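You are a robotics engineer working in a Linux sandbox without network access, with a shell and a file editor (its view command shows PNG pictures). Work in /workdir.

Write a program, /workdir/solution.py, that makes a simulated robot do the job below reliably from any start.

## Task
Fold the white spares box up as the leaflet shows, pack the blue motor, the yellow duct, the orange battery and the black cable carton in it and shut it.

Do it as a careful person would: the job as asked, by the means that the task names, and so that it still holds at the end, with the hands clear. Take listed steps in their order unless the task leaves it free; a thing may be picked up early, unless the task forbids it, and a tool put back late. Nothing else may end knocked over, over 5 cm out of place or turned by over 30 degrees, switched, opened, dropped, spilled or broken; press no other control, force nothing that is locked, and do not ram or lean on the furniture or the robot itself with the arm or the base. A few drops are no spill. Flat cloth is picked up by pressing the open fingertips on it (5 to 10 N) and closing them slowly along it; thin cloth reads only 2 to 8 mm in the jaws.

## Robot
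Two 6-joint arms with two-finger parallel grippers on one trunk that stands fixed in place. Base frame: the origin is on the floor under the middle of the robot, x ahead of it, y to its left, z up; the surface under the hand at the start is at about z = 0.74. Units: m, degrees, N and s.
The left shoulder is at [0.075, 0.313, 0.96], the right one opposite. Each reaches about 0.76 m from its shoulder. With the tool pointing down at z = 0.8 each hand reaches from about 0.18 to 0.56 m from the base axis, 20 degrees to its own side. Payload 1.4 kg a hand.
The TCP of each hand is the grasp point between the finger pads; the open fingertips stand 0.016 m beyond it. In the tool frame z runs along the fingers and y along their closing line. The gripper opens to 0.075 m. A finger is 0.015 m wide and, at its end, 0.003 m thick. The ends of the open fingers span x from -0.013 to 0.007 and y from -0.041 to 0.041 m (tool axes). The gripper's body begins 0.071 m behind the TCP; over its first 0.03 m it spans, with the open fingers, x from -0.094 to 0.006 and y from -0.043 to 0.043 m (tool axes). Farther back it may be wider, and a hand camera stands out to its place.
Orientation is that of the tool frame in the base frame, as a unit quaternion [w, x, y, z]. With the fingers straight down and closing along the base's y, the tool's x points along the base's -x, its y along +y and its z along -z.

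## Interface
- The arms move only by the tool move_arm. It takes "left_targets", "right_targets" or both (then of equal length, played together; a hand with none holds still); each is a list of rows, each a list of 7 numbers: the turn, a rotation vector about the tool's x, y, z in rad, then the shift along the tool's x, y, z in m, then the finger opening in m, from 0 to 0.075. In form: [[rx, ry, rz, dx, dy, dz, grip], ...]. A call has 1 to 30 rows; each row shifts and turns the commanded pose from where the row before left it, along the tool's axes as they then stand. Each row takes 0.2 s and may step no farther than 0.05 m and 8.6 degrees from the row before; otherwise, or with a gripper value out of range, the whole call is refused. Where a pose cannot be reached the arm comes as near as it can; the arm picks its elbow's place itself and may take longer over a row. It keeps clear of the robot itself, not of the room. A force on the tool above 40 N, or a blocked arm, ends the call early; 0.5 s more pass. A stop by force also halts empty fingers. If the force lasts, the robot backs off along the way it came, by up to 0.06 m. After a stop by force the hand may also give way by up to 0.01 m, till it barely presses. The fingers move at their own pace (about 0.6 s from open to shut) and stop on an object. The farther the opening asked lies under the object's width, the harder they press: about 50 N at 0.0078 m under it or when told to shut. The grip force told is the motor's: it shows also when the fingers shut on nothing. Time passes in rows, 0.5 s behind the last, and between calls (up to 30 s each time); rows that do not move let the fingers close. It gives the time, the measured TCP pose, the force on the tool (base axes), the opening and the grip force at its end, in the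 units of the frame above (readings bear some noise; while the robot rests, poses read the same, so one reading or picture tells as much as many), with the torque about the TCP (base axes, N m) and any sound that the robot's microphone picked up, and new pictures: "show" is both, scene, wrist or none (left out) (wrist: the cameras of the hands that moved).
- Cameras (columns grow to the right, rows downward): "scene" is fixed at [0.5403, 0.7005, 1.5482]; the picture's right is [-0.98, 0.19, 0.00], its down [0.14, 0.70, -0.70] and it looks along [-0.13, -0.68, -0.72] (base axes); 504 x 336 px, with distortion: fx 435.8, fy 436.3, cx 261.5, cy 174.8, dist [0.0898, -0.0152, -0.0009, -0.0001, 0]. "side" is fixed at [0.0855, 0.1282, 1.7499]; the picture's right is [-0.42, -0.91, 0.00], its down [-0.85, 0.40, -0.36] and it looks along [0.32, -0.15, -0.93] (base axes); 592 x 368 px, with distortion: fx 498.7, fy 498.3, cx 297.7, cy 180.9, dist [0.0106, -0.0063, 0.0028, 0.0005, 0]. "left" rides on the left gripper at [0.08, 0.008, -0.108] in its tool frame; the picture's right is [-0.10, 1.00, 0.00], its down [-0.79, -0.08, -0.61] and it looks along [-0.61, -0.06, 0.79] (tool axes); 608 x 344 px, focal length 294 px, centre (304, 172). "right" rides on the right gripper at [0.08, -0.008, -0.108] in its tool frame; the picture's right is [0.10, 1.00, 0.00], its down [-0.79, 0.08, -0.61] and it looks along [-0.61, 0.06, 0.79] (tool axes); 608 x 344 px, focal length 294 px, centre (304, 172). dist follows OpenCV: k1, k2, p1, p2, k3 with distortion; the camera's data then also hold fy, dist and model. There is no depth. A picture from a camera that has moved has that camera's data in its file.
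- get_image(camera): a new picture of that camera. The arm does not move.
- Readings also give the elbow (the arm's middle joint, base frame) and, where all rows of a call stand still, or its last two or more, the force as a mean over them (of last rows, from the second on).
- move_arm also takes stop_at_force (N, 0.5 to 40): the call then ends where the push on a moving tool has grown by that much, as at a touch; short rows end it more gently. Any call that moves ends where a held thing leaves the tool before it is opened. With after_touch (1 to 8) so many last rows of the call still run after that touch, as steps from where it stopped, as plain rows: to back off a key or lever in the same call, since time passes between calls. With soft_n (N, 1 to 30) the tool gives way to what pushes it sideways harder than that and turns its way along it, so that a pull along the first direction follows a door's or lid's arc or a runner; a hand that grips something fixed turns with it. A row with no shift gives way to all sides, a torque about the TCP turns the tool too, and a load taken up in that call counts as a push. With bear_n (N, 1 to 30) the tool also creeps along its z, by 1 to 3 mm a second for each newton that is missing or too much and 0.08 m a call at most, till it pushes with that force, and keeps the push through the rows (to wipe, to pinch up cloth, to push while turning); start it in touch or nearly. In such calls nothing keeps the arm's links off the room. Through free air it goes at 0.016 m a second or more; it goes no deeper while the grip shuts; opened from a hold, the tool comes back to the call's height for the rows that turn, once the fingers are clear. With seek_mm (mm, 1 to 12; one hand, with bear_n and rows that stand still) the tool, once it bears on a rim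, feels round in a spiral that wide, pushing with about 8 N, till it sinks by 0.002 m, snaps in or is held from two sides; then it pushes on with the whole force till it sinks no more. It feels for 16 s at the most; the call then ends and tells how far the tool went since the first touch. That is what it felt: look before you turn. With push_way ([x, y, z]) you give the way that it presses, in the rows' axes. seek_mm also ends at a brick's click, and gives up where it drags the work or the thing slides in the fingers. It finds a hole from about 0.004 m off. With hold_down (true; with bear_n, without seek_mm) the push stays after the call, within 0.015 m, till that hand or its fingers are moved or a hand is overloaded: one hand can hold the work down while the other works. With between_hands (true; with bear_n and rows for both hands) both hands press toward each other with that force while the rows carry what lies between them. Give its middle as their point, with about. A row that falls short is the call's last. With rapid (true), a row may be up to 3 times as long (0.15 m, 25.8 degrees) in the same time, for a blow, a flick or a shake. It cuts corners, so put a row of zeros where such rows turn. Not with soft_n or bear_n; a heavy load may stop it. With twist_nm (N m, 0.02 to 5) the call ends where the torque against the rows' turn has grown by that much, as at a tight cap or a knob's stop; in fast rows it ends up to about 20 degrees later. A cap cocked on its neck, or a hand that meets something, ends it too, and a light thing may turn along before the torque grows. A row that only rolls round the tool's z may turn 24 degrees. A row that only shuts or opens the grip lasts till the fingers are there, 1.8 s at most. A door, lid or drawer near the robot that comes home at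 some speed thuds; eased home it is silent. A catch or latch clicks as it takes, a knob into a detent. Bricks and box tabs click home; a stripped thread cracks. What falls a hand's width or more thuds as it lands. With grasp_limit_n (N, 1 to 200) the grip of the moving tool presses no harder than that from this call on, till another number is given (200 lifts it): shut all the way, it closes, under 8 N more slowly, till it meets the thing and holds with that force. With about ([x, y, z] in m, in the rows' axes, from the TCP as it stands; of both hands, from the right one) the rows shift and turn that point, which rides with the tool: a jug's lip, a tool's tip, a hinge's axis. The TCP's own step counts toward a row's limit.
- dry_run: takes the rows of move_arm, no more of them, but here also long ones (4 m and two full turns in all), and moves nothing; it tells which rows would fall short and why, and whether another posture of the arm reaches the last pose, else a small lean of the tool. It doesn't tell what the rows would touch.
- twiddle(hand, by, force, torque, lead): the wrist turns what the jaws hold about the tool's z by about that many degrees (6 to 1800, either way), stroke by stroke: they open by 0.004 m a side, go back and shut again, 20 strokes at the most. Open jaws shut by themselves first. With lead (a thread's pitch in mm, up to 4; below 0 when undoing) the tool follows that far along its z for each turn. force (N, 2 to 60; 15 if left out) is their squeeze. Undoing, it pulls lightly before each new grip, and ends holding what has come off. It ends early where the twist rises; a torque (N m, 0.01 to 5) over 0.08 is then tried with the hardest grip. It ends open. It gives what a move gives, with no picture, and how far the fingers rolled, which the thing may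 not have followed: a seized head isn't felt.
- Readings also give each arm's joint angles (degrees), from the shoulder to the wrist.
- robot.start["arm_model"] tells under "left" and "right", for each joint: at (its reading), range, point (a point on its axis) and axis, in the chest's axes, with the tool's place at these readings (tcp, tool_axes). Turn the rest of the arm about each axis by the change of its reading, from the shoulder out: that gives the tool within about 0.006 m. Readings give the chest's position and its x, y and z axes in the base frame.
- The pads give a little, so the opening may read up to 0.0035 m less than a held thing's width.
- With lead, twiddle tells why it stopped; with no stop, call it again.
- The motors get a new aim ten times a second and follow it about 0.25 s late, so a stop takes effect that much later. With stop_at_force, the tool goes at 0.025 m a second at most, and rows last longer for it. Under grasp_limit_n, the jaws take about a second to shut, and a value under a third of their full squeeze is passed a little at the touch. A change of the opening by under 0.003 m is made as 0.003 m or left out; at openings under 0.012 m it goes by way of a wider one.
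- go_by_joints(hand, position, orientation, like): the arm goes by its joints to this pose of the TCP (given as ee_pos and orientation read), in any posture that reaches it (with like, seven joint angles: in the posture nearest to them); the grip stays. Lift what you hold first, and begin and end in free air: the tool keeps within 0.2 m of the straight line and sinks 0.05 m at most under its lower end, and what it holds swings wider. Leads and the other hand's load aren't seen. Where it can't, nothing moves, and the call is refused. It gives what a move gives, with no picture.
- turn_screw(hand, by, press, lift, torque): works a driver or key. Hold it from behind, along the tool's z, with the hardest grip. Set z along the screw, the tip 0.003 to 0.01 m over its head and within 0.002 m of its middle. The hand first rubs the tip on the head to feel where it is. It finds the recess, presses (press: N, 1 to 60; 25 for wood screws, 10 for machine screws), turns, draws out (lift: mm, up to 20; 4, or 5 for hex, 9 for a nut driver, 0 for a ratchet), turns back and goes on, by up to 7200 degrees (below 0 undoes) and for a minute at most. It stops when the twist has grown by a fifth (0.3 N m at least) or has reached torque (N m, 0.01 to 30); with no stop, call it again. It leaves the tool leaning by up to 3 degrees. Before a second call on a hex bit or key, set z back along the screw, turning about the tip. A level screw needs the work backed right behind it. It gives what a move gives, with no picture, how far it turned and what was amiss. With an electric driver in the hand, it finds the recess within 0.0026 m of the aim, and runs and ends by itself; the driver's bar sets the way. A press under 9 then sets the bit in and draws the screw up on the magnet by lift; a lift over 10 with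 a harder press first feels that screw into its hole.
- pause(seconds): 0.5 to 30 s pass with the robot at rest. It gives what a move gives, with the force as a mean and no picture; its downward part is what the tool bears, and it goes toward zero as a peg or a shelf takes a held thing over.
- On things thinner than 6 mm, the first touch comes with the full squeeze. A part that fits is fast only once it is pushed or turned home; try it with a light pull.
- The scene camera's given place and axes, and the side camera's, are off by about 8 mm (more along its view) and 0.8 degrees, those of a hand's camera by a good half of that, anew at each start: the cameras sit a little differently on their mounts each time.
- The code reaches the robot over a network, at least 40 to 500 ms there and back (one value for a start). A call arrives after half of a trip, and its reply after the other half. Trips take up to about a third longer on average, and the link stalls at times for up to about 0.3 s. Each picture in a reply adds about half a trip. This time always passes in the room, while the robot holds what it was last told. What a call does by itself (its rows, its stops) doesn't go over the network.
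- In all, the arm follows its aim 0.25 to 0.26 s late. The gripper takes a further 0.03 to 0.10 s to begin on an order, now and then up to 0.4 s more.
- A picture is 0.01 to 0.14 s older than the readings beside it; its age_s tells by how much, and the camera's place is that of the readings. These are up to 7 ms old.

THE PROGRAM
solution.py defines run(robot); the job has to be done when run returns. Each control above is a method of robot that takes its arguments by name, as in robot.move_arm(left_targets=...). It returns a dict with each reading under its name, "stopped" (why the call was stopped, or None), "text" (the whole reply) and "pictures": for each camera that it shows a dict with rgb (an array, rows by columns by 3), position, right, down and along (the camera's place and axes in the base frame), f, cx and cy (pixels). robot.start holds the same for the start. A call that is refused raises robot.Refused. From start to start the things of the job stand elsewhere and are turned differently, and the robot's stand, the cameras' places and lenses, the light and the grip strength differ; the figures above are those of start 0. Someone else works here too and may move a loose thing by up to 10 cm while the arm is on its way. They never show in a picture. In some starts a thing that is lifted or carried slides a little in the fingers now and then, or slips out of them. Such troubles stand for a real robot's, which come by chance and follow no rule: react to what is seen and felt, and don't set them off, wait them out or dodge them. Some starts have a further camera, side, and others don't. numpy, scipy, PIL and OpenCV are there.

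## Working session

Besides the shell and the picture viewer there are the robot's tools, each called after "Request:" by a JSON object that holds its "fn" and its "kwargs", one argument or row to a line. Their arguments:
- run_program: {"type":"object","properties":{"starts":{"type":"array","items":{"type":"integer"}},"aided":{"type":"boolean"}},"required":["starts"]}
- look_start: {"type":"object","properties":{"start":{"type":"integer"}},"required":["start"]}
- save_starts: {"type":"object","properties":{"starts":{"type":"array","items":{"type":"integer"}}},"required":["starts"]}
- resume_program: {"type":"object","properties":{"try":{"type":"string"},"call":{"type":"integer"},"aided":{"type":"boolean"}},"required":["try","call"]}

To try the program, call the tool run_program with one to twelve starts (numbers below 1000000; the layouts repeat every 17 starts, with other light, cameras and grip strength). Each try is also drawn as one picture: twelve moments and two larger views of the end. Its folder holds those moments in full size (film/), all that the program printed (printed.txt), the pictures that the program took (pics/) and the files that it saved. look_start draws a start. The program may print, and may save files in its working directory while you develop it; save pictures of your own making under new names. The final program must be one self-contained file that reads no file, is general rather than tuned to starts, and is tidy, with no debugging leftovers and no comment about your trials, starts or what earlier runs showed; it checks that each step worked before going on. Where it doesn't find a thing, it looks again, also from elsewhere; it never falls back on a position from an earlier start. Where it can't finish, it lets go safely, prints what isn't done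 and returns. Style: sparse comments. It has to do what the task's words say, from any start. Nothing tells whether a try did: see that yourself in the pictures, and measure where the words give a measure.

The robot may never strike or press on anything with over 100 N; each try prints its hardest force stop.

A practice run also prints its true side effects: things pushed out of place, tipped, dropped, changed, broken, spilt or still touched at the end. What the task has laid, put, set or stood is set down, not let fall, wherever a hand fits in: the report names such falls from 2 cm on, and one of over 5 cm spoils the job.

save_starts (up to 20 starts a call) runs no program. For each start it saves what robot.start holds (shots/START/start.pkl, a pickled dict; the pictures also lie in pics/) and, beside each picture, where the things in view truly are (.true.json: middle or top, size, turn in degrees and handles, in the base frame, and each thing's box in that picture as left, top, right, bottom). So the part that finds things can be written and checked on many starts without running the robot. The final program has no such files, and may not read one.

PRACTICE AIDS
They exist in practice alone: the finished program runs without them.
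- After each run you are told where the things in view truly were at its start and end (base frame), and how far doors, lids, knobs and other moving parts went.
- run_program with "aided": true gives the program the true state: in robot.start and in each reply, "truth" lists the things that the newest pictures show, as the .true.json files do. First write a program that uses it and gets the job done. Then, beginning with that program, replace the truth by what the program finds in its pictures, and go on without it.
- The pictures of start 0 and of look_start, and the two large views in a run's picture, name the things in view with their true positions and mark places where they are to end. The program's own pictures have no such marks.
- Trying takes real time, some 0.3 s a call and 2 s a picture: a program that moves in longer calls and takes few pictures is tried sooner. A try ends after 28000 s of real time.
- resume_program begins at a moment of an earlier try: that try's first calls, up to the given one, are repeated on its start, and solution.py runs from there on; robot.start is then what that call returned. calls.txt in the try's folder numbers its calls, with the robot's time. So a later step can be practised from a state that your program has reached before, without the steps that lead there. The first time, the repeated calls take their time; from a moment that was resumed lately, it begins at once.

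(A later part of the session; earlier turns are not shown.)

View /workdir/v/a.png

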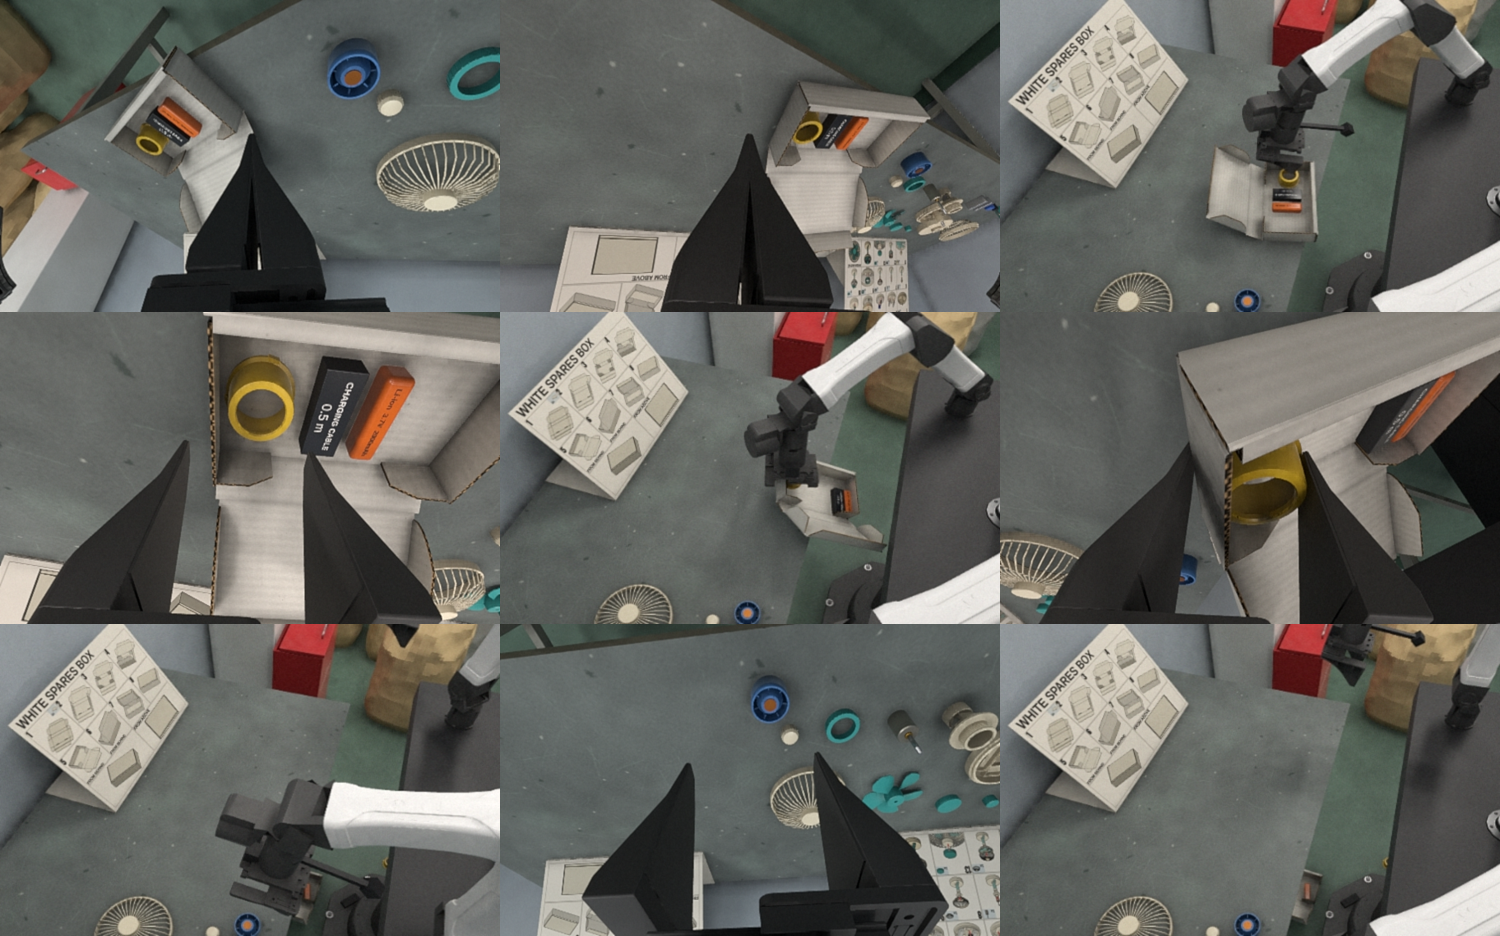

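```bash
cd /workdir; for s in 89 99; do echo "#### $s"; awk '/stage 5/{f=1} f' runs/081_start$s/log.txt | head -42 | cut -c1-200; done; echo "#### 93"; awk '/stage 5/{f=1} f' runs/081_start93/log.txt | head -48 | cut -c1-200; cat src/c_box.py
```

```text
#### 89
== 508.3 stage 5 roll in the front wall | cpu 42
  508.3 move to [421.  20. -28.] swing (left left side -1 15)
  552.8 look [427.6  19.  -27.9] share 0.85 off [ 0.2 -1.2 -0. ] 
  552.8 roll in the front wall 0.80
  577.6 pressed [-11.3  -7.5  -4.2]
  596.5 look [432.6  15.1 -27.8] share 0.85 off [-0.3 -0.1  0.1] LB 95/94 RB 96/94? FW 20/20 WT 2/1 IW -2/-0
  612.8 pressed [-7.6  4.  -1.5]
  619.8 scoop [-1.  76.6  7.5]
  625.1 curl [  0.4 -14.3  26.1] 34.3
  ! stopped 627.5 stopped in row 4 (right hand): the held thing left the tool; the commanded pose is now the measured one
  632.3 down [ -1.5 -11.1   3. ]
  636.4 squeezed [-1.3 -1.6  4.2] 8.4
>> Trying to roll in the front wall: injected early.
  652.4 look [433.6  15.4 -27.6] share 0.72 off [0.4 0.5 0.2] LB 96/94 RB 97/94? FW 52/52 WT 44/56 IW 75/63
  652.4 roll in the front wall 0.79
  680.0 pressed [-2.7  2.  -1.4]
  686.5 scoop [ 0.  -0.3 57.1]
  690.6 curl [ -1.7 -28.6  44.3] 34.1
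  693.7 wide [ -0.5 -21.1  43.7]
  696.9 down [ -3.1 -13.1  42.2]
>> Trying to roll in the front wall: the inner wall will not go down.
  712.9 look [434.9  16.2 -27.4] share 0.77 off [1.2 1.9 0.5] LB 96/94 RB 97/94? FW 53/46 WT 11/57 IW 77/63
  712.9 roll in the front wall 0.79
  740.1 pressed [-3.3  1.9 -1.4]
  744.0 scoop [ 0.8 10.6 66.6]
  748.6 curl [  0.2 -15.6  43.7] 33.6
  752.2 wide [ -1.3 -15.3  43.1]
  755.3 down [-0.4 -9.  41.7]
>> Trying to roll in the front wall: the inner wall will not go down.
  771.2 look [433.3  14.4 -27.4] share 0.76 off [1.  0.9 0.5] LF 87/91? RF 89/92 LB 96/94 RB 97/94? FW 41/45 WT 75/57 IW 18/63
  771.2 move to [344.  20. -18.] swing (right left side -1 15)
  829.0 look [351.   20.3 -18.6] share 0.69 off [0.9 0.7 0.2] LF 87/91? LB 97/94 RB 97/94? FW 42/45 WT 76/57 IW 19/63
  829.0 roll in the front wall 0.90
  843.1 pressed [-4.9  5.3  0.6]
  845.8 scoop [ 0.6 19.  61.8]
  850.0 curl [ -0.7 -22.   44.7] 34.3
  853.6 wide [ -1.3 -17.6  43.7]
  856.8 down [ 0.4 -9.2 40.6]
>> Trying to roll in the front wall: the inner wall will not go down.
  872.4 look [349.8  19.9 -18.7] share 0.74 off [-0.1 -0.   0.2] LF 85/91? LB 97/94 RB 97/94? FW 42/43 WT 49/57 IW 72/63
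  872.4 roll in the front wall 0.90
  897.2 pressed [-5.1  4.3  0.5]
#### 99
== 484.2 stage 5 roll in the front wall | cpu 50
  484.2 move to [421.  20. -28.] swing (right left side -1 15)
  516.7 look [426.7  22.9 -27.9] share 0.72 off [-0.5 -0.   0.5] 
  516.7 move to [421.  20. -28.] swing (left left side 1 15)
  550.3 look [424.   11.9 -28.1] share 0.71 off [-1.5  0.5  0.2] 
  550.3 roll in the front wall 0.52
  567.0 pressed [-6.6 -5.4 -1.7]
  582.7 look [430.    9.3 -27.5] share 0.72 off [-0.3  0.5 -0.1] LB 93/93 RB 94/93? FW 19/19 WT 3/1 IW -2/0
  593.5 pressed [-2.1  2.5 -3.1]
  595.9 scoop [-3.3 79.2  7.4]
  601.4 curl [ -2.8 -13.8  24.1] 35.0
  604.0 down [ -3.  -10.    3.4]
  607.0 squeezed [-2.6 -0.7  5.3] 8.5
>> Trying to roll in the front wall: injected early.
  619.2 look [430.5  10.5 -27.2] share 0.65 off [-0.9  2.7  0.1] LF 92/88? LB 95/93 RB 95/92? FW 51/52 WT 26/54 IW 64/62
  619.2 roll in the front wall 0.53
  642.4 pressed [-0.   3.9 -2.7]
  645.1 scoop [-0.  14.1 65.1]
  648.7 curl [ -2.  -25.3  44.2] 34.5
  651.4 wide [ -0.1 -19.8  43.8]
  653.6 down [ -1.1 -11.1  41.2]
>> Trying to roll in the front wall: the inner wall will not go down.
  665.1 look [430.9  10.5 -27.2] share 0.68 off [-0.6  2.9  0.1] LF 93/89? LB 96/93 RB 95/92? FW 56/50 WT 9/56 IW 76/62
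  665.1 move to [454.  48.  -8.] swing (left left side 1 15)
  718.0 look [453.4  28.1 -15.8] share 0.67 off [-0.4  2.5  0.5] LF 93/89 FW 57/50 WT 10/56 IW 78/62
  718.0 roll in the front wall 0.57
  726.7 pressed [-4.7  4.5 -4.2]
  727.7 scoop [ 0.6  9.9 67.2]
  731.9 curl [  0.6 -22.1  44.4] 33.4
  734.5 wide [ -0.3 -17.   42.5]
  736.9 down [ 0.2 -9.9 41.1]
>> Trying to roll in the front wall: the inner wall will not go down.
  747.9 look [452.9  27.4 -15.9] share 0.70 off [-0.7  1.6  0.5] LF 91/87 LB 95/93 RB 95/92? FW 48/42 WT 4/56 IW 92/62
  747.9 roll in the front wall 0.57
  766.8 pressed [-5.2  4.6 -3.7]
  768.6 scoop [ 0.9 11.9 63.4]
  772.8 curl [ -1.2 -23.4  44.3] 33.4
  775.5 wide [ -1.7 -14.1  41.7]
  777.7 down [-1.2 -7.  40.1]
>> Trying to roll in the front wall: the inner wall will not go down.
  788.8 look [452.6  27.1 -15.9] share 0.71 off [-1.   1.3  0.4] LB 96/93 RB 95/92? FW 49/44 WT 1/56 IW 94/62
  788.8 roll in the front wall 0.57
#### 93
== 509.3 stage 5 roll in the front wall | cpu 51
  509.3 move to [410.  20. -18.] swing (right right side 1 15)
  532.4 look [406.7  23.6 -17.5] share 0.82 off [-1.  -0.   0.2] 
  532.4 roll in the front wall 1
  548.0 pressed [-5.  -6.8 -1.6]
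  562.7 look [417.2  18.8 -17.5] share 0.80 off [-1.   1.2  0.2] LB 95/94 RB 94/92? FW 19/19 WT 1/1 IW 0/0
  572.4 pressed [-4.5  4.8 -0.5]
  577.0 scoop [-0.9 76.4  5.5]
  ! stopped 582.5 stopped in row 21 (right hand): the held thing left the tool; the commanded pose is now the measured one
  585.3 curl [  2.1 -11.9  21.7] 34.7
  ! stopped 587.1 stopped in row 4 (right hand): the held thing left the tool; the commanded pose is now the measured one
  591.4 down [-2.1 -7.1  4.1]
  594.1 squeezed [-2.5  2.8  4.9] 8.4
  597.6 light [  4.2 -60.1  16.1] 9.6
  599.3 latch [  4.7 -61.6  15.1] 9.9
  ! 600.5 heard: click, click
  600.5 latch [  6.3 -62.7   5.2] 9.3
  608.5 pressed [ 1.8 -4.  -2.2]
  612.8 ADRIFT left [-0.2 -0.5 -2.   3.3 -1.8 -0. ]
  617.1 look [414.9  12.6 -18.4] share 0.79 off [-0.3  1.3  0.3] LB 95/94 RB 95/92? FW 84/89 WT 95/95 IW 91/84
  617.1 roll in the front wall 1
  635.4 pressed [-2.7  3.9 -0.8]
  639.2 scoop [  1.2 -15.9  52.5]
  639.2 curl [  1.2 -15.9  52.5] 44.0
  641.2 wide [ 4.9 -6.6  4.9]
  643.4 down [  4.7 -10.2   4.2]
  646.1 squeezed [ 4.  -1.3  4.8] 8.4
  649.6 light [ -1.2 -56.6  14.5] 9.0
  651.4 latch [  0.5 -58.8  15. ] 9.0
  652.5 latch [  0.2 -58.8  14.8] 9.0
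  653.8 latch [ -2.8 -61.6   7.2] 9.6
  658.5 light [ -1.1 -56.2  16.1] 9.3
  660.2 latch [  1.  -58.4  16.6] 9.3
  661.4 latch [  2.7 -59.4   5.5] 9.6
  665.9 light [  3.5 -57.5  14.9] 9.3
  667.7 latch [  4.4 -59.1  12.2] 9.6
  668.8 latch [  5.7 -59.8   5.2] 9.0
  677.8 look [414.2  12.  -18.3] share 0.76 off [-0.8  0.4  0.4] LB 96/94 RB 95/92? FW 95/89 WT -2/90 IW 52/89
  677.8 roll in the front wall 1
  697.6 pressed [-1.9  3.9 -0.9]
  700.9 scoop [  0.1 -17.8  73.9]
  704.5 curl [  1.1 -13.9   8. ] 34.7
  707.3 down [ -1.2 -11.2   4.3]
  710.0 squeezed [ 0.  -1.8  4.8] 8.7
  713.3 light [  1.4 -56.4  17.4] 9.0
  715.1 latch [  2.6 -58.1  18. ] 9.0
  716.4 latch [  2.3 -58.1  16.6] 9.3
  717.7 latch [  0.8 -61.2   0.7] 9.0

# ---- the box: x runs along the front wall, y toward the lid, z up from the table ----

CARD = 3.0
Panel = namedtuple('Panel', 'parent hinge out outline')


def whole(half):
    return half + [(-x, y) for x, y in half[::-1]]


def sided(name, parent, hinge, out, outline):
    return {word + name: Panel(parent.format(word), (s * hinge[0], hinge[1]), (s * out[0], out[1]),
                               [(s * x, y) for x, y in outline][::s]) for word, s in (('left ', -1), ('right ', 1))}


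PANELS = {
    'base': Panel(None, (0, 0), (0, 0), whole([(101.5, -59.2), (101.5, 59.1)])),
    **sided('side', 'base', (101.5, 0), (1, 0), [(101.5, -56), (143, -56), (143, 56), (101.5, 56)]),
    **sided('front ear', '{}side', (122, -56), (0, -1), [(104.5, -56), (104.5, -109), (131, -109), (141, -90), (141, -56)]),
    **sided('back ear', '{}side', (122, 56), (0, 1), [(141, 56), (141, 83), (130.5, 103), (105, 103), (105, 56)]),
    'front wall': Panel('base', (0, -59.2), (0, -1), whole([(103, -100.1), (103, -59.2)])),
    'wall top': Panel('front wall', (0, -100.1), (0, -1), whole([(98, -106.9), (98.5, -100.1)])),
    'inner wall': Panel('wall top', (0, -106.9), (0, -1),
                        whole([(38.5, -146), (40.5, -149.5), (71, -149.5), (73, -146), (96, -146), (98, -106.9)])),
    'back wall': Panel('base', (0, 59.1), (0, 1), whole([(102, 59.1), (102, 100.2)])),
    'lid': Panel('back wall', (0, 100.2), (0, 1), whole([(97, 100.2), (97, 208.3)])),
    **sided('wing', 'lid', (97, 154), (1, 0), [(97, 106.5), (103, 108), (110, 112.5), (119.5, 123), (130, 142), (130, 188), (97, 202)]),
    'flap': Panel('lid', (0, 208.3), (0, 1), whole([(91.5, 208.3), (80, 240.5)])),
}


NAMES = list(PANELS)
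SIDES, WINGS = ['left side', 'right side'], ['left wing', 'right wing']
FRONT_EARS, BACK_EARS = ['left front ear', 'right front ear'], ['left back ear', 'right back ear']
FRONT, TOP = ['front wall', 'wall top', 'inner wall'], ['back wall', 'lid', 'flap']


def flat_map():
    """Which panel lies at each half millimetre of the flat blank."""
    cells = np.full((1000, 1000), -1, np.int16)
    for k, panel in enumerate(PANELS.values()):
        cv2.fillPoly(cells, [np.int32(np.round(2 * np.array(panel.outline) + 500))], k)
    return cells


FLAT = flat_map()


def panel_at(points):
    cells = np.clip(np.nan_to_num(2 * points[..., :2] + 500.5), 0, 999).astype(int)
    return FLAT[cells[..., 1], cells[..., 0]]


def rims():
    """Points round every panel, with their panel and their outward normal."""
    rows = []
    for k, panel in enumerate(PANELS.values()):
        corners = np.c_[panel.outline, np.zeros(len(panel.outline))]
        sense = np.sign(np.cross(corners, np.roll(corners, -1, 0))[:, 2].sum())
        for a, b in zip(corners, np.roll(corners, -1, 0)):
            count = int(np.linalg.norm(b - a) / 5)
            rows += [(k, a + (b - a) * (i + 0.5) / count, sense * np.cross(unit(b - a), Z)) for i in range(count)]
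    return map(np.array, zip(*rows))


RIM_PANEL, RIM, RIM_OUT = rims()
RIM_CUT = panel_at(RIM + 0.8 * RIM_OUT) < 0
EXTENT = np.array([(np.min(p.outline, 0), np.max(p.outline, 0)) for p in PANELS.values()])


class Box:
    def __init__(self, pose, angles=()):
        self.pose = pose
        self.angles = {name: 0.0 for name in NAMES[1:]} | dict(angles)
        sheets = {'base': pose}
        for name, angle in self.angles.items():
            parent, hinge, (x, y), _ = PANELS[name]
            sheets[name] = sheets[parent] @ turn((y, -x, 0), angle, (*hinge, CARD / 2))
        self.sheets = np.array(list(sheets.values()))

    def bent(self, angles):
        return Box(self.pose, self.angles | angles)

    def moved(self, pose):
        return Box(pose, self.angles)

    def crease(self, name):
        """A panel's frame in the middle of its crease: x along the crease, y out along the panel, z to its inner face."""
        _, hinge, (x, y), _ = PANELS[name]
        return self.sheets[NAMES.index(name)] @ frame(np.array([[y, x, 0], [-x, y, 0], [0, 0, 1]]), (*hinge, CARD / 2))

    def hinge(self, name):
        """The same, were the panel not bent."""
        return self.crease(name) @ turn(X, -self.angles[name])

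    def placed(self, panels, points):
        """Where points of the flat blank lie now."""
        return np.einsum('nij,nj->ni', self.sheets[panels, :3, :3], points) + self.sheets[panels, :3, 3]

    def local(self, points):
        """The points as each panel sees them, in the frame of the flat blank."""
        return (np.atleast_2d(points) - self.sheets[:, None, :3, 3]) @ self.sheets[:, :3, :3]

    def hits(self, eye, points):
        """For each panel and point: at which share of the way the line of sight meets the panel."""
        start, end = self.local(eye), self.local(points)
        share = (CARD * (start[..., 2] > 0) - start[..., 2]) / (end[..., 2] - start[..., 2] + 1e-9)
        met = panel_at(start + share[..., None] * (end - start)) == np.arange(len(NAMES))[:, None]
        return np.where(met & (share > 0), share, np.inf)

    def distance(self, points, without=()):
        local = self.local(points)
        beside = np.maximum(EXTENT[:, :1] - local[..., :2], local[..., :2] - EXTENT[:, 1:]).clip(0)
        squares = (beside ** 2).sum(2) + (local[..., 2] - CARD / 2) ** 2
        return np.sqrt(squares[[name not in without for name in NAMES]].min(0)) - CARD / 2

    def rim(self):
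        return self.placed(RIM_PANEL, RIM)


def spot(x, y, yaw=0):
    return shift(x, y, TABLE) @ turn(Z, yaw)


def where(pose):
    return np.array([*pose[:2, 3], heading(pose[:3, 0])])
```

```bash
cd /workdir; for d in runs/080_start* runs/081_start{85,91,96,98}; do echo $d $(grep ' look ' $d/log.txt | tail -1 | grep -o 'BW.*' | cut -c1-80); done; for s in 97 100 85; do echo "#### $s"; awk '/stage 10/{f=1} f' runs/081_start$s/log.txt | grep -v ' look ' | head -32 | cut -c1-170; done; echo '### 90'; head -40 runs/081_start90/log.txt | cut -c1-220
```

```text
runs/080_start69 BW 85/87 LID 97/93 FL 60/86
runs/080_start70 BW 86/87 LID 96/95 FL 80/84
runs/080_start71 BW 86/87 LID 97/95 FL 63/84
runs/080_start73 BW 83/87 LID 99/95 FL 50/84
runs/080_start74 BW 86/87 LID 108/96 FL -68/83
runs/080_start75 BW 85/87 LID 101/95 FL 55/84
runs/080_start76 BW 85/87 LID 97/95 FL 75/85
runs/080_start77 BW 85/87 LID 95/94 FL 90/86
runs/080_start78 BW 84/87 LID 100/96 FL 71/83
runs/080_start79 BW 85/87 LID 97/94 FL 90/85
runs/080_start83 BW 84/87 LID 102/95 FL 54/84
runs/080_start84 BW 84/87 LID 110/94 FL -65/85
runs/081_start85
runs/081_start91 BW 85/87 LID 101/95 FL 11/85
runs/081_start96 BW 88/87 LID 96/95? FL 90/85
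runs/081_start98 BW 88/87 LID 93/93 FL 90/87
#### 97
== 982.4 stage 10 pack the black cable carton | cpu 160
  982.4 move to [385.  30. -75.] swing (left front wall 1 15)
  1003.2 pack the black cable carton 1
  1023.5 down [-4.5 -3.2 -3.5] 26.4
  1027.7 packed [19.2  2.2 90.6]
== 1027.7 stage 11 pack the orange battery | cpu 162
  1027.7 pack the orange battery 1
>> Trying to pack the orange battery: injected drop 130.
  1050.6 pack the orange battery 0.82
>> Trying to pack the orange battery: the orange battery is not where it was.
  1075.8 pack the orange battery 0.24
>> Trying to pack the orange battery: the fingers missed the orange battery.
  1108.5 pack the orange battery 0.98
  1131.3 down [-3.5 -2.9 -4.2] 15.6
>> Trying to pack the orange battery: the orange battery is not where it was.
  1156.5 pack the orange battery 1
  1160.3 packed [-85.4  15.7 155.4]
== 1160.3 stage 12 pack the yellow duct | cpu 180
  1160.3 pack the yellow duct 1
  1179.6 down [-4.9  1.3 -3.3] 49.4
  1184.2 packed [63.9 -0.3  1.1]
== 1184.2 stage 13 pack the blue motor | cpu 181
  1184.2 pack the blue motor 0.86
>> Trying to pack the blue motor: injected drop 25.
  1210.3 pack the blue motor 0.94
>> Trying to pack the blue motor: the blue motor has moved.
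  1225.0 pack the blue motor 0.86
>> Trying to pack the blue motor: the blue motor has moved.
  1239.7 move to [385.  30. -65.] swing (left front wall 1 15)
  1257.9 pack the blue motor 0.86
>> Trying to pack the blue motor: the blue motor has moved.
  1271.9 pack the blue motor 1
#### 100
== 1062.7 stage 10 pack the black cable carton | cpu 82
  1062.7 move to [385.  30. -75.] swing (left front wall 1 15)
  1094.3 pack the black cable carton 1
  1124.9 down [-3.  -3.2 -2.8] 26.4
  1130.3 packed [19.6  0.5 90.9]
== 1130.3 stage 11 pack the orange battery | cpu 85
  1130.3 pack the orange battery 1
>> Trying to pack the orange battery: injected drop 45.
  1166.3 pack the orange battery 1
  1171.3 packed [-2.1 26.6 76.7]
== 1171.3 stage 12 pack the yellow duct | cpu 87
  1171.3 pack the yellow duct 1
>> Trying to pack the yellow duct: injected drop 0.
  1206.0 pack the yellow duct 1
>> Trying to pack the yellow duct: the yellow duct is not where it was.
  1225.4 pack the yellow duct 1
>> Trying to pack the yellow duct: the yellow duct has moved.
  1245.2 move to [418.   2. -75.] swing (left front wall 1 30)
  1274.4 pack the yellow duct 1
>> Trying to pack the yellow duct: the yellow duct has moved.
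  1295.0 pack the yellow duct 1
>> Trying to pack the yellow duct: the yellow duct is not where it was.
  1320.0 pack the yellow duct 1
>> Trying to pack the yellow duct: the yellow duct is not where it was.
  1344.5 move to [352.  58. -75.] swing (left front wall 1 15)
  1375.5 pack the yellow duct 1
>> Trying to pack the yellow duct: the yellow duct has moved.
  1395.7 pack the yellow duct 1
>> Trying to pack the yellow duct: the yellow duct is not where it was.
  1414.6 pack the yellow duct 1
>> Trying to pack the yellow duct: the yellow duct is not where it was.
  1434.2 move to [352.  58. -75.] swing (left front wall 1 15)
#### 85
== 1002.2 stage 10 pack the black cable carton | cpu 82
  1002.2 move to [385.  30. -75.] swing (left front wall 1 15)
  1035.1 pack the black cable carton 1
  1065.7 down [-6.9 -0.1 -3.4] 26.6
  1070.9 packed [17.3 -0.8 90.9]
== 1070.9 stage 11 pack the orange battery | cpu 85
  1070.9 pack the orange battery 1
>> Trying to pack the orange battery: injected drop 130.
  1103.5 move to [396.  30. -75.] swing (left front wall 1 30)
  1138.6 pack the orange battery 1
  1171.9 down [-4.4 -3.2 -2.7] 19.2
  1177.7 packed [-20.1   7.6  89.7]
== 1177.7 stage 12 pack the yellow duct | cpu 93
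  1177.7 pack the yellow duct 1
  1210.6 down [-2.8  3.3 -3.2] 50.0
  1217.4 packed [63.9 -0.1  6. ]
== 1217.4 stage 13 pack the blue motor | cpu 94
  1217.4 pack the blue motor 1
>> Trying to pack the blue motor: injected drop 25.
  1254.9 pack the blue motor 1
>> Trying to pack the blue motor: the blue motor has moved.
  1277.1 pack the blue motor 0.44
>> Trying to pack the blue motor: the blue motor is not where it was.
  1305.3 move to [385.  30. -95.] swing (left front wall 1 15)
  1346.9 pack the blue motor 0.78
>> Trying to pack the blue motor: the blue motor has moved.
  1389.8 pack the blue motor 1
  1404.6 packed [-94.2   5.2  74.1]
== 1404.6 stage 14 shut the lid | cpu 135
  1404.6 move to [361. -25.   5.] swing (left front wall 1 15)
   1412.3 PEEK box off [-2.1  8.8 -0.6]
>> Trying to shut the lid: the box is not where it was.
### 90
inject {'black cable carton': 0, 'blue motor': 25} deaf
== 94.7 stage 1 make room | cpu 12
  box [257.9  56.1 -72.3] off [-7.1  0.1 -0.3] near/right 192 -324 {'blue motor': [np.float64(0.54)], 'yellow duct': [np.float64(0.72)], 'orange battery': [np.float64(0.7)], 'black cable carton': [np.float64(0.64)]}
   blue motor [473.  323.1  18.1] off [-1.3  0.1] 0
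   yellow duct [361.2 292.3   4.1] off [-0.9 -0.3] 0
   orange battery [ 201.  -169.5  122. ] off [-0.8 -0.9] -2
   black cable carton [ 449.4 -162.3  159.3] off [-0.4  0.5] -1
  94.7 awkward (blue motor yellow duct orange battery black cable carton)
  144.3 down [-6.9 -1.1 -2.3] 49.0
  148.5 parked blue motor [400.  356.    9.4]
  166.5 down [-6.6 -1.5 -3.3] 48.6
  169.6 parked yellow duct [320.  388.   18.7]
  192.7 down [-0.6  0.1 -3.9] 19.2
  195.3 parked orange battery [ 384.  -252.     8.4]
  212.7 down [-5.  -0.4 -4. ] 26.2
  215.8 parked black cable carton [ 496.  -236.     8.4]
== 215.8 stage 2 raise the sides | cpu 42
  215.8 move to [326.  10. -90.] shove (120 10)
  225.8 pressed [-4.5  1.5  2.4] [-3.2  1.   2.4]
  233.7 look [328.3  13.  -91.1] share 0.95 off [ 0.7 -1.4  0.1] 
  233.7 raise the sides 0.81
  244.4 pressed [-3.5  3.7  1.5]
  253.7 edge [ 0.8 43.3  2. ] 1.5
  260.4 top [ 2.2 41.6 -0. ]
  268.7 look [327.8  13.3 -91.1] share 0.94 off [ 0.5 -0.9  0.2] LS 10/10 RS 1/1
  278.7 pressed [-6.4 -0.8  1. ]
  287.0 edge [-0.1 40.6  1.9] 0.88
  293.5 top [-0.8 36.5 -3.2]
  301.4 look [327.8  13.2 -91.1] share 0.94 off [-0.4 -1.   0.2] LS 13/14 RS 9/9
  311.7 pressed [-11.4  -3.1  -1.4]
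  317.8 scoop [ 2.  53.4  2.4]
  322.0 over [ -1.5 -22.8  20.5]
  334.4 look [327.6  13.1 -91. ] share 0.78 off [ 0.6 -0.1  0.3] LS 87/88 LF -35/-35 LB -34/-35
  345.7 pressed [-5.5  6.5 -0.6]
  ! stopped 351.1 stopped in row 10 (right hand): the force on the tool passed its limit at 40 N (the readings are from after the stop); t
  354.1 scoop [-6.3 44.9  2.7]
  358.4 over [ -5.4 -21.1  19.7]
  370.2 look [326.8  12.7 -90.9] share 0.71 off [ 0.1 -0.9  0.4] RS 89/89 RF -38/-36 RB -37/-37
  370.2 raise the sides 0.85
  381.7 pressed [-13.   -2.4  -4.1]
```

```bash
cd /workdir; cat src/d_eye.py; cat dev/h7.py; cat dev/h8.py; cat release.py
```

```text
# ---- seeing ----

CELL = 4
GRID = np.stack([*np.meshgrid(np.arange(80, 920, CELL), np.arange(-620, 620, CELL), indexing='ij')], -1)


def cell(points):
    """Row and column of the table's grid under the points."""
    index = np.round((np.asarray(points)[..., :2] - GRID[0, 0]) / CELL).astype(int)
    return tuple(np.moveaxis(np.clip(index, 0, np.array(GRID.shape[:2]) - 1), -1, 0))


def lens(picture):
    return frame(np.array([picture[k] for k in ('right', 'down', 'along')]).T, 1000 * np.array(picture['position']))


class View:
    """One picture; eye is the pose of its camera."""

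    def __init__(self, name, picture, eye):
        self.name, self.picture, self.eye = name, picture, eye
        self.rgb = np.asarray(picture['rgb'], np.float32)
        self.white = self.rgb.min(2)
        self.focal = np.array([picture['f'], picture.get('fy', picture['f'])])
        self.hidden = np.zeros(self.white.shape, np.float32)

    def pixels(self, points, eye=None):
        x, y, z = np.moveaxis(at(inv(self.eye if eye is None else eye), points), -1, 0)
        x, y = x / np.maximum(z, 1e-3), y / np.maximum(z, 1e-3)
        k1, k2, p1, p2, k3 = self.picture.get('dist', np.zeros(5))
        r = np.minimum(x * x + y * y, 1.2)
        gain = 1 + r * (k1 + r * (k2 + r * k3)) + 2 * (p1 * y + p2 * x)
        uv = np.stack([x * gain + p2 * r, y * gain + p1 * r], -1) * self.focal + [self.picture['cx'], self.picture['cy']]
        return np.where(z[..., None] > 15, uv.clip(-9e3, 9e3) - 0.5, -1e4)

    def hide(self, more=()):
        """Masks the robot and more clusters of balls."""
        self.hidden[:] = 0
        for balls in [part for hand, q, gap in self.arms for part in hand.body(q, gap)[:2 if hand is self.hand else 7]] + [TRUNK, *more]:
            uv = self.pixels(balls[:, None, :3] + (1.1 * balls[:, None, 3:] + 3) * AROUND).reshape(-1, 2)
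            if (uv[:, 0] > -1e4).sum() > 2:
                cv2.fillConvexPoly(self.hidden, cv2.convexHull(np.int32(uv[uv[:, 0] > -1e4])), 1)

    def sample(self, image, uv):
        return map_coordinates(image, [uv[..., 1], uv[..., 0]], order=1, cval=np.nan)

    def open(self, uv):
        return self.sample(self.hidden, uv) == 0

    def from_above(self, height=0):
        """The picture laid on the table's grid, with NaN where it shows nothing of it."""
        uv = np.float32(self.pixels(np.dstack([GRID, np.full(GRID.shape[:2], TABLE + height)])))
        return np.where(self.open(uv)[..., None], cv2.remap(self.rgb, uv, None, cv2.INTER_LINEAR), np.nan)


AROUND = np.array([unit(np.array(v) - 1) for v in np.ndindex(3, 3, 3)])
Edges = namedtuple('Edges', 'panels points uv normals')


def edges(view, box):
    """Where the picture should step from white card to a cut edge or to the table."""
    eye = view.eye[:3, 3]
    upper = (box.local(eye)[RIM_PANEL, 0, 2] > CARD / 2)[:, None]
    near, far = RIM + CARD * Z * upper, RIM + CARD * Z * ~upper
    points = box.placed(RIM_PANEL, near)
    ray = points - eye
    reach = np.linalg.norm(ray, axis=1)
    across = np.cross(box.placed(RIM_PANEL, near + np.cross(Z, RIM_OUT)) - points, ray)
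    across *= np.sign((across * (box.placed(RIM_PANEL, near + RIM_OUT) - points)).sum(1))[:, None]
    across *= (reach / view.focal[0] / (np.linalg.norm(across, axis=1) + 1e-9))[:, None]
    strip = ((box.placed(RIM_PANEL, far) - points) * across).sum(1) / ((across ** 2).sum(1) + 1e-9)
    inner, outer = (box.hits(eye, points + across * s[:, None]) for s in (np.full(len(RIM), -1.5), strip.clip(0) + 1.5))
    others = np.where(np.arange(len(NAMES))[:, None] == RIM_PANEL, np.inf, np.minimum(inner, outer))
    free = others.min(0) > 1 - 5 / reach
    inner, outer, dark = np.isfinite(inner.min(0)), np.isfinite(outer.min(0)), RIM_CUT & (strip > 0.9)
    first, second = free & inner & (dark | ~outer), free & dark & outer
    panels, flat = np.r_[RIM_PANEL[first], RIM_PANEL[second]], np.r_[near[first], far[second]]
    points, along = box.placed(panels, flat), np.cross(Z, np.r_[RIM_OUT[first], RIM_OUT[second]])
    uv = view.pixels(points)
    normals = (view.pixels(box.placed(panels, flat + along)) - uv)[:, ::-1] * [1, -1]
    normals *= np.sign((normals * (view.pixels(points + np.r_[across[first], -across[second]]) - uv)).sum(1))[:, None]
    normals /= np.linalg.norm(normals, axis=1)[:, None] + 1e-9
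    seen = view.open(uv + 3 * normals) & view.open(uv - 3 * normals) & normals.any(1)
    return Edges(panels[seen], flat[seen], uv[seen], normals[seen])


def steps(view, found, radius):
    """The fall in brightness across each edge, at offsets up to radius, and these offsets."""
    offsets = np.arange(-radius - 1, radius + 1.1, 0.5)
    line = view.sample(view.white, found.uv[:, None] + offsets[:, None] * found.normals[:, None])
    inside, outside = line[:, :-4], line[:, 4:]
    lit = np.clip(3 * inside / np.nanmax(np.c_[line, np.ones(len(line))], 1)[:, None] - 1.4, 0, 1)
    return np.nan_to_num(lit * (inside - outside) / (inside + 20)), offsets[2:-2]


def support(view, box, radius=1.5):
    """How well the picture bears out each edge, from -1 to 1."""
    found = edges(view, box)
    return found.panels, np.clip(steps(view, found, radius)[0].max(1, initial=0) / 0.1 - 1, -1, 1)


def match(view, box, radius):
    """The edges, moved to where the picture has them."""
    found = edges(view, box)
    fall, offsets = steps(view, found, radius + 1)
    best = offsets[(fall * (1 - 0.5 * np.abs(offsets) / (radius + 2))).argmax(1)][:, None]
    peak = np.where(np.abs(offsets - best) < 1.6, fall, 0)
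    weight = (peak - 0.4 * peak.max(1)[:, None]).clip(0) + 1e-9
    moved = found._replace(uv=found.uv + found.normals * ((weight @ offsets) / weight.sum(1))[:, None])
    return Edges(*(column[peak.max(1) > 0.08] for column in moved))


def refine(views, model, x, sigma, radii, extra=tuple):
    """Fits x, which is expected within sigma of zero; model(x) gives the box and the cameras' poses."""
    for radius in radii:
        box, eyes = model(x)
        for view, eye in zip(views, eyes):
            view.eye = eye
        found = [match(view, box, radius) for view in views]

        def misses(x):
            box, eyes = model(x)
            return np.concatenate([((view.pixels(box.placed(e.panels, e.points), eye) - e.uv) * e.normals).sum(1)
                                   for view, eye, e in zip(views, eyes, found)] + [extra(), x / sigma])

        miss = misses(x)
        J = np.array([(misses(x + 0.01 * row) - miss) / 0.01 for row in np.diag(sigma)]).T
        count, step, weight = sum(len(e.uv) for e in found), np.zeros(len(x)), np.ones(len(miss))
        for slack in radius * np.array([1, 0.6, 0.4, 0.3, 0.25, 0.25]):
            weight[:count] = 0.3 / (1 + ((miss + J @ step)[:count] / slack) ** 2) / max(slack, 0.6) ** 2
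            information = J.T @ (J * weight[:, None])
            step = -np.linalg.solve(information, J.T @ (weight * miss))
        x = x + step * sigma
    for view, eye in zip(views, model(x)[1]):
        view.eye = eye
    return x, sigma * np.sqrt(np.diag(np.linalg.inv(information)))


def search(views, box, yaws):
    """For each turn the place where the box fits the pictures best, the likeliest first."""
    maps, rough = [], []
    for view in views:
        white = view.from_above(CARD).min(2)
        table, card = np.nanpercentile(white[30:140, 80:240], [35, 93])
        maps.append(np.float32(np.nan_to_num(np.clip(4 * (white - table) / (card - table + 1) - 1.6, -1, 1))))
    for yaw in yaws:
        turned, score = box.moved(spot(*box.pose[:2, 3], yaw)), 0
        for view, white in zip(views, maps):
            rim, eye, shape = turned.rim(), view.eye[:3, 3], np.zeros((161, 161), np.float32)
            rim = eye + (rim - eye) * (eye[2] - TABLE - CARD) / (eye[2] - rim[:, 2:])
            for k in range(len(NAMES)):
                corners = (rim[RIM_PANEL == k, :2] - box.pose[:2, 3])[:, ::-1] / CELL + 80
                cv2.fillConvexPoly(shape, cv2.convexHull(np.int32(corners.round())), 1)
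            halo = cv2.dilate(shape, np.ones((9, 9))) - shape
            score = score + cv2.filter2D(white, -1, shape / shape.sum() - halo / halo.sum(), borderType=cv2.BORDER_CONSTANT)
        score = np.where((np.abs(GRID - (400, 0)) < (230, 280)).all(2), score, -9)
        rough.append((score.max(), *GRID.reshape(-1, 2)[score.argmax()], yaw))
    return [box.moved(spot(*place)) for _, *place in sorted(rough, reverse=True)]
exec(open('/workdir/dev/vl.py').read().split("\nif __name__")[0])
import glob
for pat in sys.argv[1:]:
  for f in sorted(glob.glob(f'/workdir/runs/{pat}')):
    rig,views,guess,box,true=load_look(f); rig.box=box
    for name in rig.parts:
        p=find_part(rig,views,name); t=TRUTH.get(name)
        e=p.pose[:2,3]-at(rig.gauge,1000*np.array(t['centre']))[:2] if p and t else np.zeros(2)
        if len(SCORES[name])>1 and (max(SCORES[name][1:])>0.2 or SCORES[name][0]>0.1) or np.hypot(*e)>14: _print(f.split('runs/')[1],name,[float(s) for s in SCORES[name]],p and where(p.pose),e.round(), p and rig.room.apart[cell(p.pose[:3,3])].round(),flush=True)
exec(open('/workdir/dev/vl.py').read().split("\nif __name__")[0])
from multiprocessing import Pool
import inspect
src=open('/workdir/solution.py').read()
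a=src.index('def find_part'); b=src.index('\n\n\n',a)
exec(src[a:b].replace('def find_part','def all_parts').replace('range(3)','range(5)').replace('> 0.48','> 9').replace('return part if score > 0.35 else None','return found'))
def one(job):
    path,drop=job
    rig,views=load_survey(path)
    if drop:
        if drop not in rig.eyes: return ''
        del rig.eyes[drop]; views=[v for v in views if v.name!=drop]
    if 'white spares box' not in TRUTH: return ''
    blank=find_blank([v for v in views if not v.hand][:len(rig.eyes)])
    if not blank: return path+' NO BLANK'
    calibrate(rig,views,blank); rig.room=Room(views,rig.box); g=rig.box.pose@inv(true_box().pose)
    out=f'{path[5:17]} {drop:5}'
    for name in reversed(KINDS):
        f=all_parts(rig,views,name); t=at(g,1000*np.array(TRUTH[name]['centre']))[:2] if name in TRUTH else None
        ok=[t is not None and np.hypot(*(p.pose[:2,3]-t))<12 for s,p in f]
        good=max([s for (s,p),k in zip(f,ok) if k],default=0); bad=max([(s,p.pose[:2,3].round()) for (s,p),k in zip(f,ok) if not k and (t is None or np.hypot(*(p.pose[:2,3]-t))>50)],default=(0,0),key=lambda v:v[0])
        out+=f' | {name.split()[-1]} {good:.2f}@{ok.index(True) if any(ok) else -1} {bad[0]:.2f}'+(str(bad[1]) if bad[0]>0.25 else '')
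        rig.parts[name]=max(f,key=lambda v:v[0])[1]
    return out
paths=sorted(p for g in sys.argv[1:] for p in glob.glob(g))
with Pool(2) as P:
    for r in P.imap(one,[(p,d) for p in paths for d in ('','side')]):
        if r: _print(r,flush=True)
import ast, glob, re, sys
text = ''.join(open(f).read() for f in sorted(glob.glob('/workdir/src/[a-z]_*.py')))
text = re.sub(r'(?m)^ *(NOTE\(|PRESSED\(|MARK\(|SURVEY\(|PEEKED\(|debug\(|WHY\.append|SCORES\[|found\[-1\] = LOOKED).*\n', '', text)
text = text.replace('RESUMED(robot)', 'Rig(robot)').replace("except Trouble as trouble:\n            return 0", "except Trouble:\n            return 0")
tree = ast.parse(text)
names = [n for n in ast.walk(tree) if isinstance(n, ast.Name)]
loads = {n.id for n in names if isinstance(n.ctx, ast.Load)} | {n.attr for n in ast.walk(tree) if isinstance(n, ast.Attribute) and isinstance(n.ctx, ast.Load)}
for n in ast.walk(tree):
    if isinstance(n, (ast.FunctionDef, ast.ClassDef)) and n.name not in loads and n.name not in ('run', '__init__'): print('unused def', n.name)
    if isinstance(n, ast.alias) and (n.asname or n.name) not in loads: print('unused import', n.name)
    if isinstance(n, ast.Attribute) and isinstance(n.ctx, ast.Store) and n.attr not in loads: print('unused attr', n.attr)
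    if isinstance(n, ast.FunctionDef):
        used = {m.id for m in ast.walk(n) if isinstance(m, ast.Name) and isinstance(m.ctx, ast.Load)}
        for v in {m.id for m in ast.walk(n) if isinstance(m, ast.Name) and isinstance(m.ctx, ast.Store)} | {a.arg for a in n.args.args}:
            if v not in used and v not in ('_', 'self'): print('unused in', n.name, v)
for n in tree.body:
    if isinstance(n, ast.Assign):
        for m in ast.walk(n):
            if isinstance(m, ast.Name) and isinstance(m.ctx, ast.Store) and m.id not in loads and m.id != '_': print('unused global', m.id)
import builtins
stores = {n.id for n in names if isinstance(n.ctx, ast.Store)} | {n.name for n in ast.walk(tree) if isinstance(n, (ast.FunctionDef, ast.ClassDef, ast.ExceptHandler))} \
    | {n.arg for n in ast.walk(tree) if isinstance(n, ast.arg)} | {n.asname or n.name for n in ast.walk(tree) if isinstance(n, ast.alias)} | set(dir(builtins))
print('undefined', {n.id for n in names} - stores)
open(sys.argv[1] if len(sys.argv) > 1 else '/workdir/solution.py', 'w').write(text)
print(text.count('\n'), 'lines; longest', max(map(len, text.splitlines())))
```

```bash
cd /workdir; sed -n '41,75p' runs/081_start90/log.txt | cut -c1-200; grep ' look ' runs/081_start85/log.txt | tail -3 | cut -c1-220; sed -n '1,200p' dev/vl.py | head -40; ls runs/081_start90 | grep state | tail -3; cat dev/fake.py | head -70
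```

```text
  391.1 over [ -3.7 -18.2  10.7]
  403.4 look [326.5  13.2 -91. ] share 0.73 off [ 0.6 -1.2  0.3] LS 93/94 LF -40/-40 LB -40/-40
== 403.4 stage 3 fold in the ears of the left side | cpu 54
>> Trying to fold in the ears of the left side: there is no room to fold in the ears of the left side.
  437.9 look [326.8  13.2 -91. ] share 0.72 off [ 0.6 -0.8  0.3] 
  437.9 awkward ()
>> Trying to fold in the ears of the left side: there is no room to fold in the ears of the left side.
  474.0 look [326.5  13.2 -91. ] share 0.71 off [ 0.6 -1.2  0.2] 
  474.0 awkward ()
>> Trying to fold in the ears of the left side: there is no room to fold in the ears of the left side.
  510.1 look [326.8  13.5 -90.9] share 0.72 off [ 0.3 -0.9  0.4] 
  510.1 awkward ()
>> Trying to fold in the ears of the left side: there is no room to fold in the ears of the left side.
  546.1 look [326.6  13.4 -90.9] share 0.71 off [ 0.4 -1.1  0.4] 
  546.1 awkward ()
>> Trying to fold in the ears of the left side: there is no room to fold in the ears of the left side.
  582.2 look [326.5  13.4 -91. ] share 0.71 off [ 0.4 -1.2  0.3] 
  582.2 awkward ()
>> Trying to fold in the ears of the left side: there is no room to fold in the ears of the left side.
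  618.2 look [326.5  13.1 -91. ] share 0.73 off [ 0.7 -1.1  0.3] 
  618.2 awkward ()
>> Trying to fold in the ears of the left side: there is no room to fold in the ears of the left side.
  654.3 look [326.9  12.9 -91. ] share 0.72 off [ 0.8 -0.7  0.3] 
  654.3 awkward ()
>> Trying to fold in the ears of the left side: there is no room to fold in the ears of the left side.
  690.3 look [326.3  13.3 -91. ] share 0.73 off [ 0.5 -1.4  0.3] 
  690.3 awkward ()
>> Trying to fold in the ears of the left side: there is no room to fold in the ears of the left side.
  726.4 look [326.8  13.5 -91. ] share 0.72 off [ 0.3 -0.9  0.3] 
  726.4 awkward ()
>> Trying to fold in the ears of the left side: there is no room to fold in the ears of the left side.
  762.5 look [327.   13.3 -91. ] share 0.71 off [ 0.5 -0.7  0.3] 
  762.5 awkward ()
>> Trying to fold in the ears of the left side: there is no room to fold in the ears of the left side.
  798.5 look [326.7  13.4 -91. ] share 0.72 off [ 0.4 -1.   0.3] 
  2132.6 look [427.4 -79.3   0. ] share 0.55 off [ 2.6  0.6 -1. ] LB 85/89 RB 36/89? WT 89/84 IW 90/95 BW 85/86? LID 86/85 RW -0/89? FL 58/91
  2173.6 look [427.1 -79.5   0.1] share 0.54 off [ 2.4  0.4 -0.9] LB 85/89 RB 36/89? WT 89/84 IW 90/95 BW 85/86? LID 86/85 RW -0/89? FL 65/91
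  2218.6 look [427.4 -77.7   0.2] share 0.53 off [ 2.7  1.2 -0.8] LB 84/89 RB 36/89? WT 89/84 IW 90/95 RW -0/89? FL 65/91
exec(open('/workdir/dev/v2.py').read().split("\nif __name__")[0])
def load_look(path):
    rig,packed,guess,box,truth=load(path); TRUTH.clear(); TRUTH.update(truth)
    views=[]
    for name,pic,arms in packed:
        for h,(q,g) in zip(rig.hands,arms): h.q,h.gap=q,g
        views.append(_view(rig,name,pic))
    true=None
    if 'white spares box' in TRUTH and hasattr(rig,'gauge'):
        true=true_box(); true=true.moved(rig.gauge@true.pose)
    return rig,views,guess,box,true
def crop(view,box,zoom=2,size=(640,400)):
    uv=view.pixels(box.rim()); uv=uv[uv[:,0]>-1e3]; H,W=view.white.shape
    lo=np.clip(uv.min(0)-10,0,(W-40,H-40)).astype(int); hi=np.clip(uv.max(0)+10,lo+40,(W,H)).astype(int)
    z=min(size[0]/(hi[0]-lo[0]),size[1]/(hi[1]-lo[1]),4)
    I=view.rgb[...,::-1]*(1-0.3*view.hidden[...,None]*[0,1,1]); I=cv2.resize(np.uint8(I[lo[1]:hi[1],lo[0]:hi[0]]),None,fx=z,fy=z,interpolation=cv2.INTER_CUBIC)
    e=edges(view,box); s=support(view,box,2)[1]
    for u,k in zip(e.uv,s): cv2.circle(I,tuple(np.int32((u-lo+.5)*z)),1,(0,255,0) if k>0 else (0,0,255),-1)
    return I
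if __name__=='__main__':
    rig,views,guess,box,true=load_look(sys.argv[1])
    b={'true':true,'est':box,'guess':guess}[sys.argv[2]]
    b=fitted_box(rig,views,b,(3,2)) if sys.argv[2]!='guess' else b
    cv2.imwrite('/workdir/v/a.png',tile([crop(v,b) for v in views],2))
    for name in sys.argv[3:]:
        name=next(k for k,v in SHORT.items() if v==name)
        for a in range(*SPANS[name.split()[-1]],10):
            m,c=credit(views,b.bent({name:a})); _print(a,round(m.sum()),round(m[NAMES.index(name)]),c[NAMES.index(name)],end=' | ')
        _print()
state_01159.1_44180.pkl
state_01195.1_44180.pkl
state_01231.3_44236.pkl
"""Kinematic stand-in with perfect skills. usage: fake.py [-v] starts..."""
import sys, pickle, os, json, glob, time, collections, numpy as np
from scipy.spatial.transform import Rotation as Ro
os.makedirs(f'/tmp/fake/{os.getpid()}', exist_ok=True); os.chdir(f'/tmp/fake/{os.getpid()}')
exec(compile(open('/workdir/solution.py').read(), '/workdir/solution.py', 'exec'))
class Fake:
    class Refused(Exception): pass
    def __init__(s, n):
        s.n = n; s.start = pickle.load(open(f'/workdir/shots/{n}/start.pkl', 'rb')); s.t = 0; s.calls = 0
        s.start['truth'] = [t for f in glob.glob(f'/workdir/shots/{n}/pics/*.true.json') for t in json.load(open(f))['things']]
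        s.r = dict(s.start, truth=None)
    def reply(s):
        for h in s.rig.hands:
            T = links(h.side, h.aim)[-1]; x, y, z, w = Ro.from_matrix(T[:3, :3]).as_quat()
            s.r[h.name + '_ee_pos'] = T[:3, 3] / 1000; s.r[h.name + '_orientation'] = [w, x, y, z]
        s.calls += 1
        return dict(s.r, time=round(s.t, 1), stopped=None, text='heard: click')
    def move_arm(s, **k):
        n = len(k.get('left_targets') or k.get('right_targets')); s.t += 0.2 * n + 0.8
        for side in ('left', 'right'):
            if k.get(side + '_targets'): s.r[side + '_finger_gap'] = k[side + '_targets'][-1][6] + 0.003 * bool(len(getattr(s.rig, side).load)) + 0.008 * (s.rig.stage == 5 and 'grasp_limit_n' in k and k[side + '_targets'][-1][6] == 0)
        return s.reply()
    def go_by_joints(s, **k): return s.reply()
    def pause(s, seconds): s.t += seconds + 0.3; return s.reply()
    def get_image(s, camera): s.t += 0.4; return s.reply()
init = Rig.__init__
def hook(self, robot): init(self, robot); robot.rig = self; RIG.append(self); self.heard = 'click'
Rig.__init__ = hook
_bias = Hand.bias
RIG = []
Hand.bias = lambda s, w, q: _bias(s, w, q) if RIG[-1].rehearsing else 0
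Rig.expect = lambda *a: None
STICK[:] = 1e-3; BACKLASH[:] = 0
def fake_survey(rig):
    n = rig.robot.n; views = [rig.view(name, rig.robot.start['pictures'][name]) for name in rig.eyes]
    rig.box = true_box()
    rig.parts = {k: Part(k, spot(*1000 * np.array(TRUTH[k]['centre'][:2]), TRUTH[k]['yaw'])) for k in reversed(KINDS)}
    real = [f for f in sorted(glob.glob('/workdir/runs/*_start*/state_*.pkl')) if int(f.split('_start')[1].split('/')[0]) % 17 == n]
    if real:
        r = load(real[0])[0]; rig.room = r.room; rig.room.apart = rig.room.apart + 4 * (int(real[0].split("runs/")[1][:3]) < 75)
    else:
        rig.room = Room(views, rig.box, rig.parts.values())
    rig.reply = rig.robot.reply()
JOB[0] = JOB[0]._replace(skill=fake_survey)
def look(rig):
    if not rig.rehearsing:
        rig.travel({hand: lookout(rig, hand, 0) for hand in rig.hands}); rig.pause(2.5); rig.doubt = ()
def approach(rig, ends): rig.travel(ends)
def latch(rig, hand): rig.box, rig.doubt, rig.fixed = rig.box.bent(ROLLED), (), ROLLED
def sight(rig, hand, name):
    rig.pause(2); return rig.parts[name]
def save(*a): pass
verbose = '-v' in sys.argv

_let_go = let_go
def let_go(rig):
    _let_go(rig)
    if COUNT['troubles'] > 2: raise SystemExit
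def log(*a):
    s = ' '.join(map(str, a))
    if verbose and any(w in s for w in ('move to', 'awkward', 'parked', '>>', 'near/right')) or verbose and any(st.what in s and '==' not in s for st in JOB): _print(s)
    if 'move to' in s: COUNT['moves'] += 1
    if 'parked' in s: COUNT['parks'] += 1
    if '>> Trying' in s: COUNT['troubles'] += 1; verbose or _print('    ', s)
    if '>> Trying' in s and verbose: _print('     ', collections.Counter(WHY[-300:]).most_common(4))
    if '>> Not done' in s: COUNT[s[13:40]] += 1
print = lambda *a: log('>>', *a)
if __name__ == '__main__':
    for n in [a for a in sys.argv[1:] if a != '-v']:
        COUNT = collections.Counter(); TRUTH.clear(); DBG['stage'] = 0; t0 = time.time()
```

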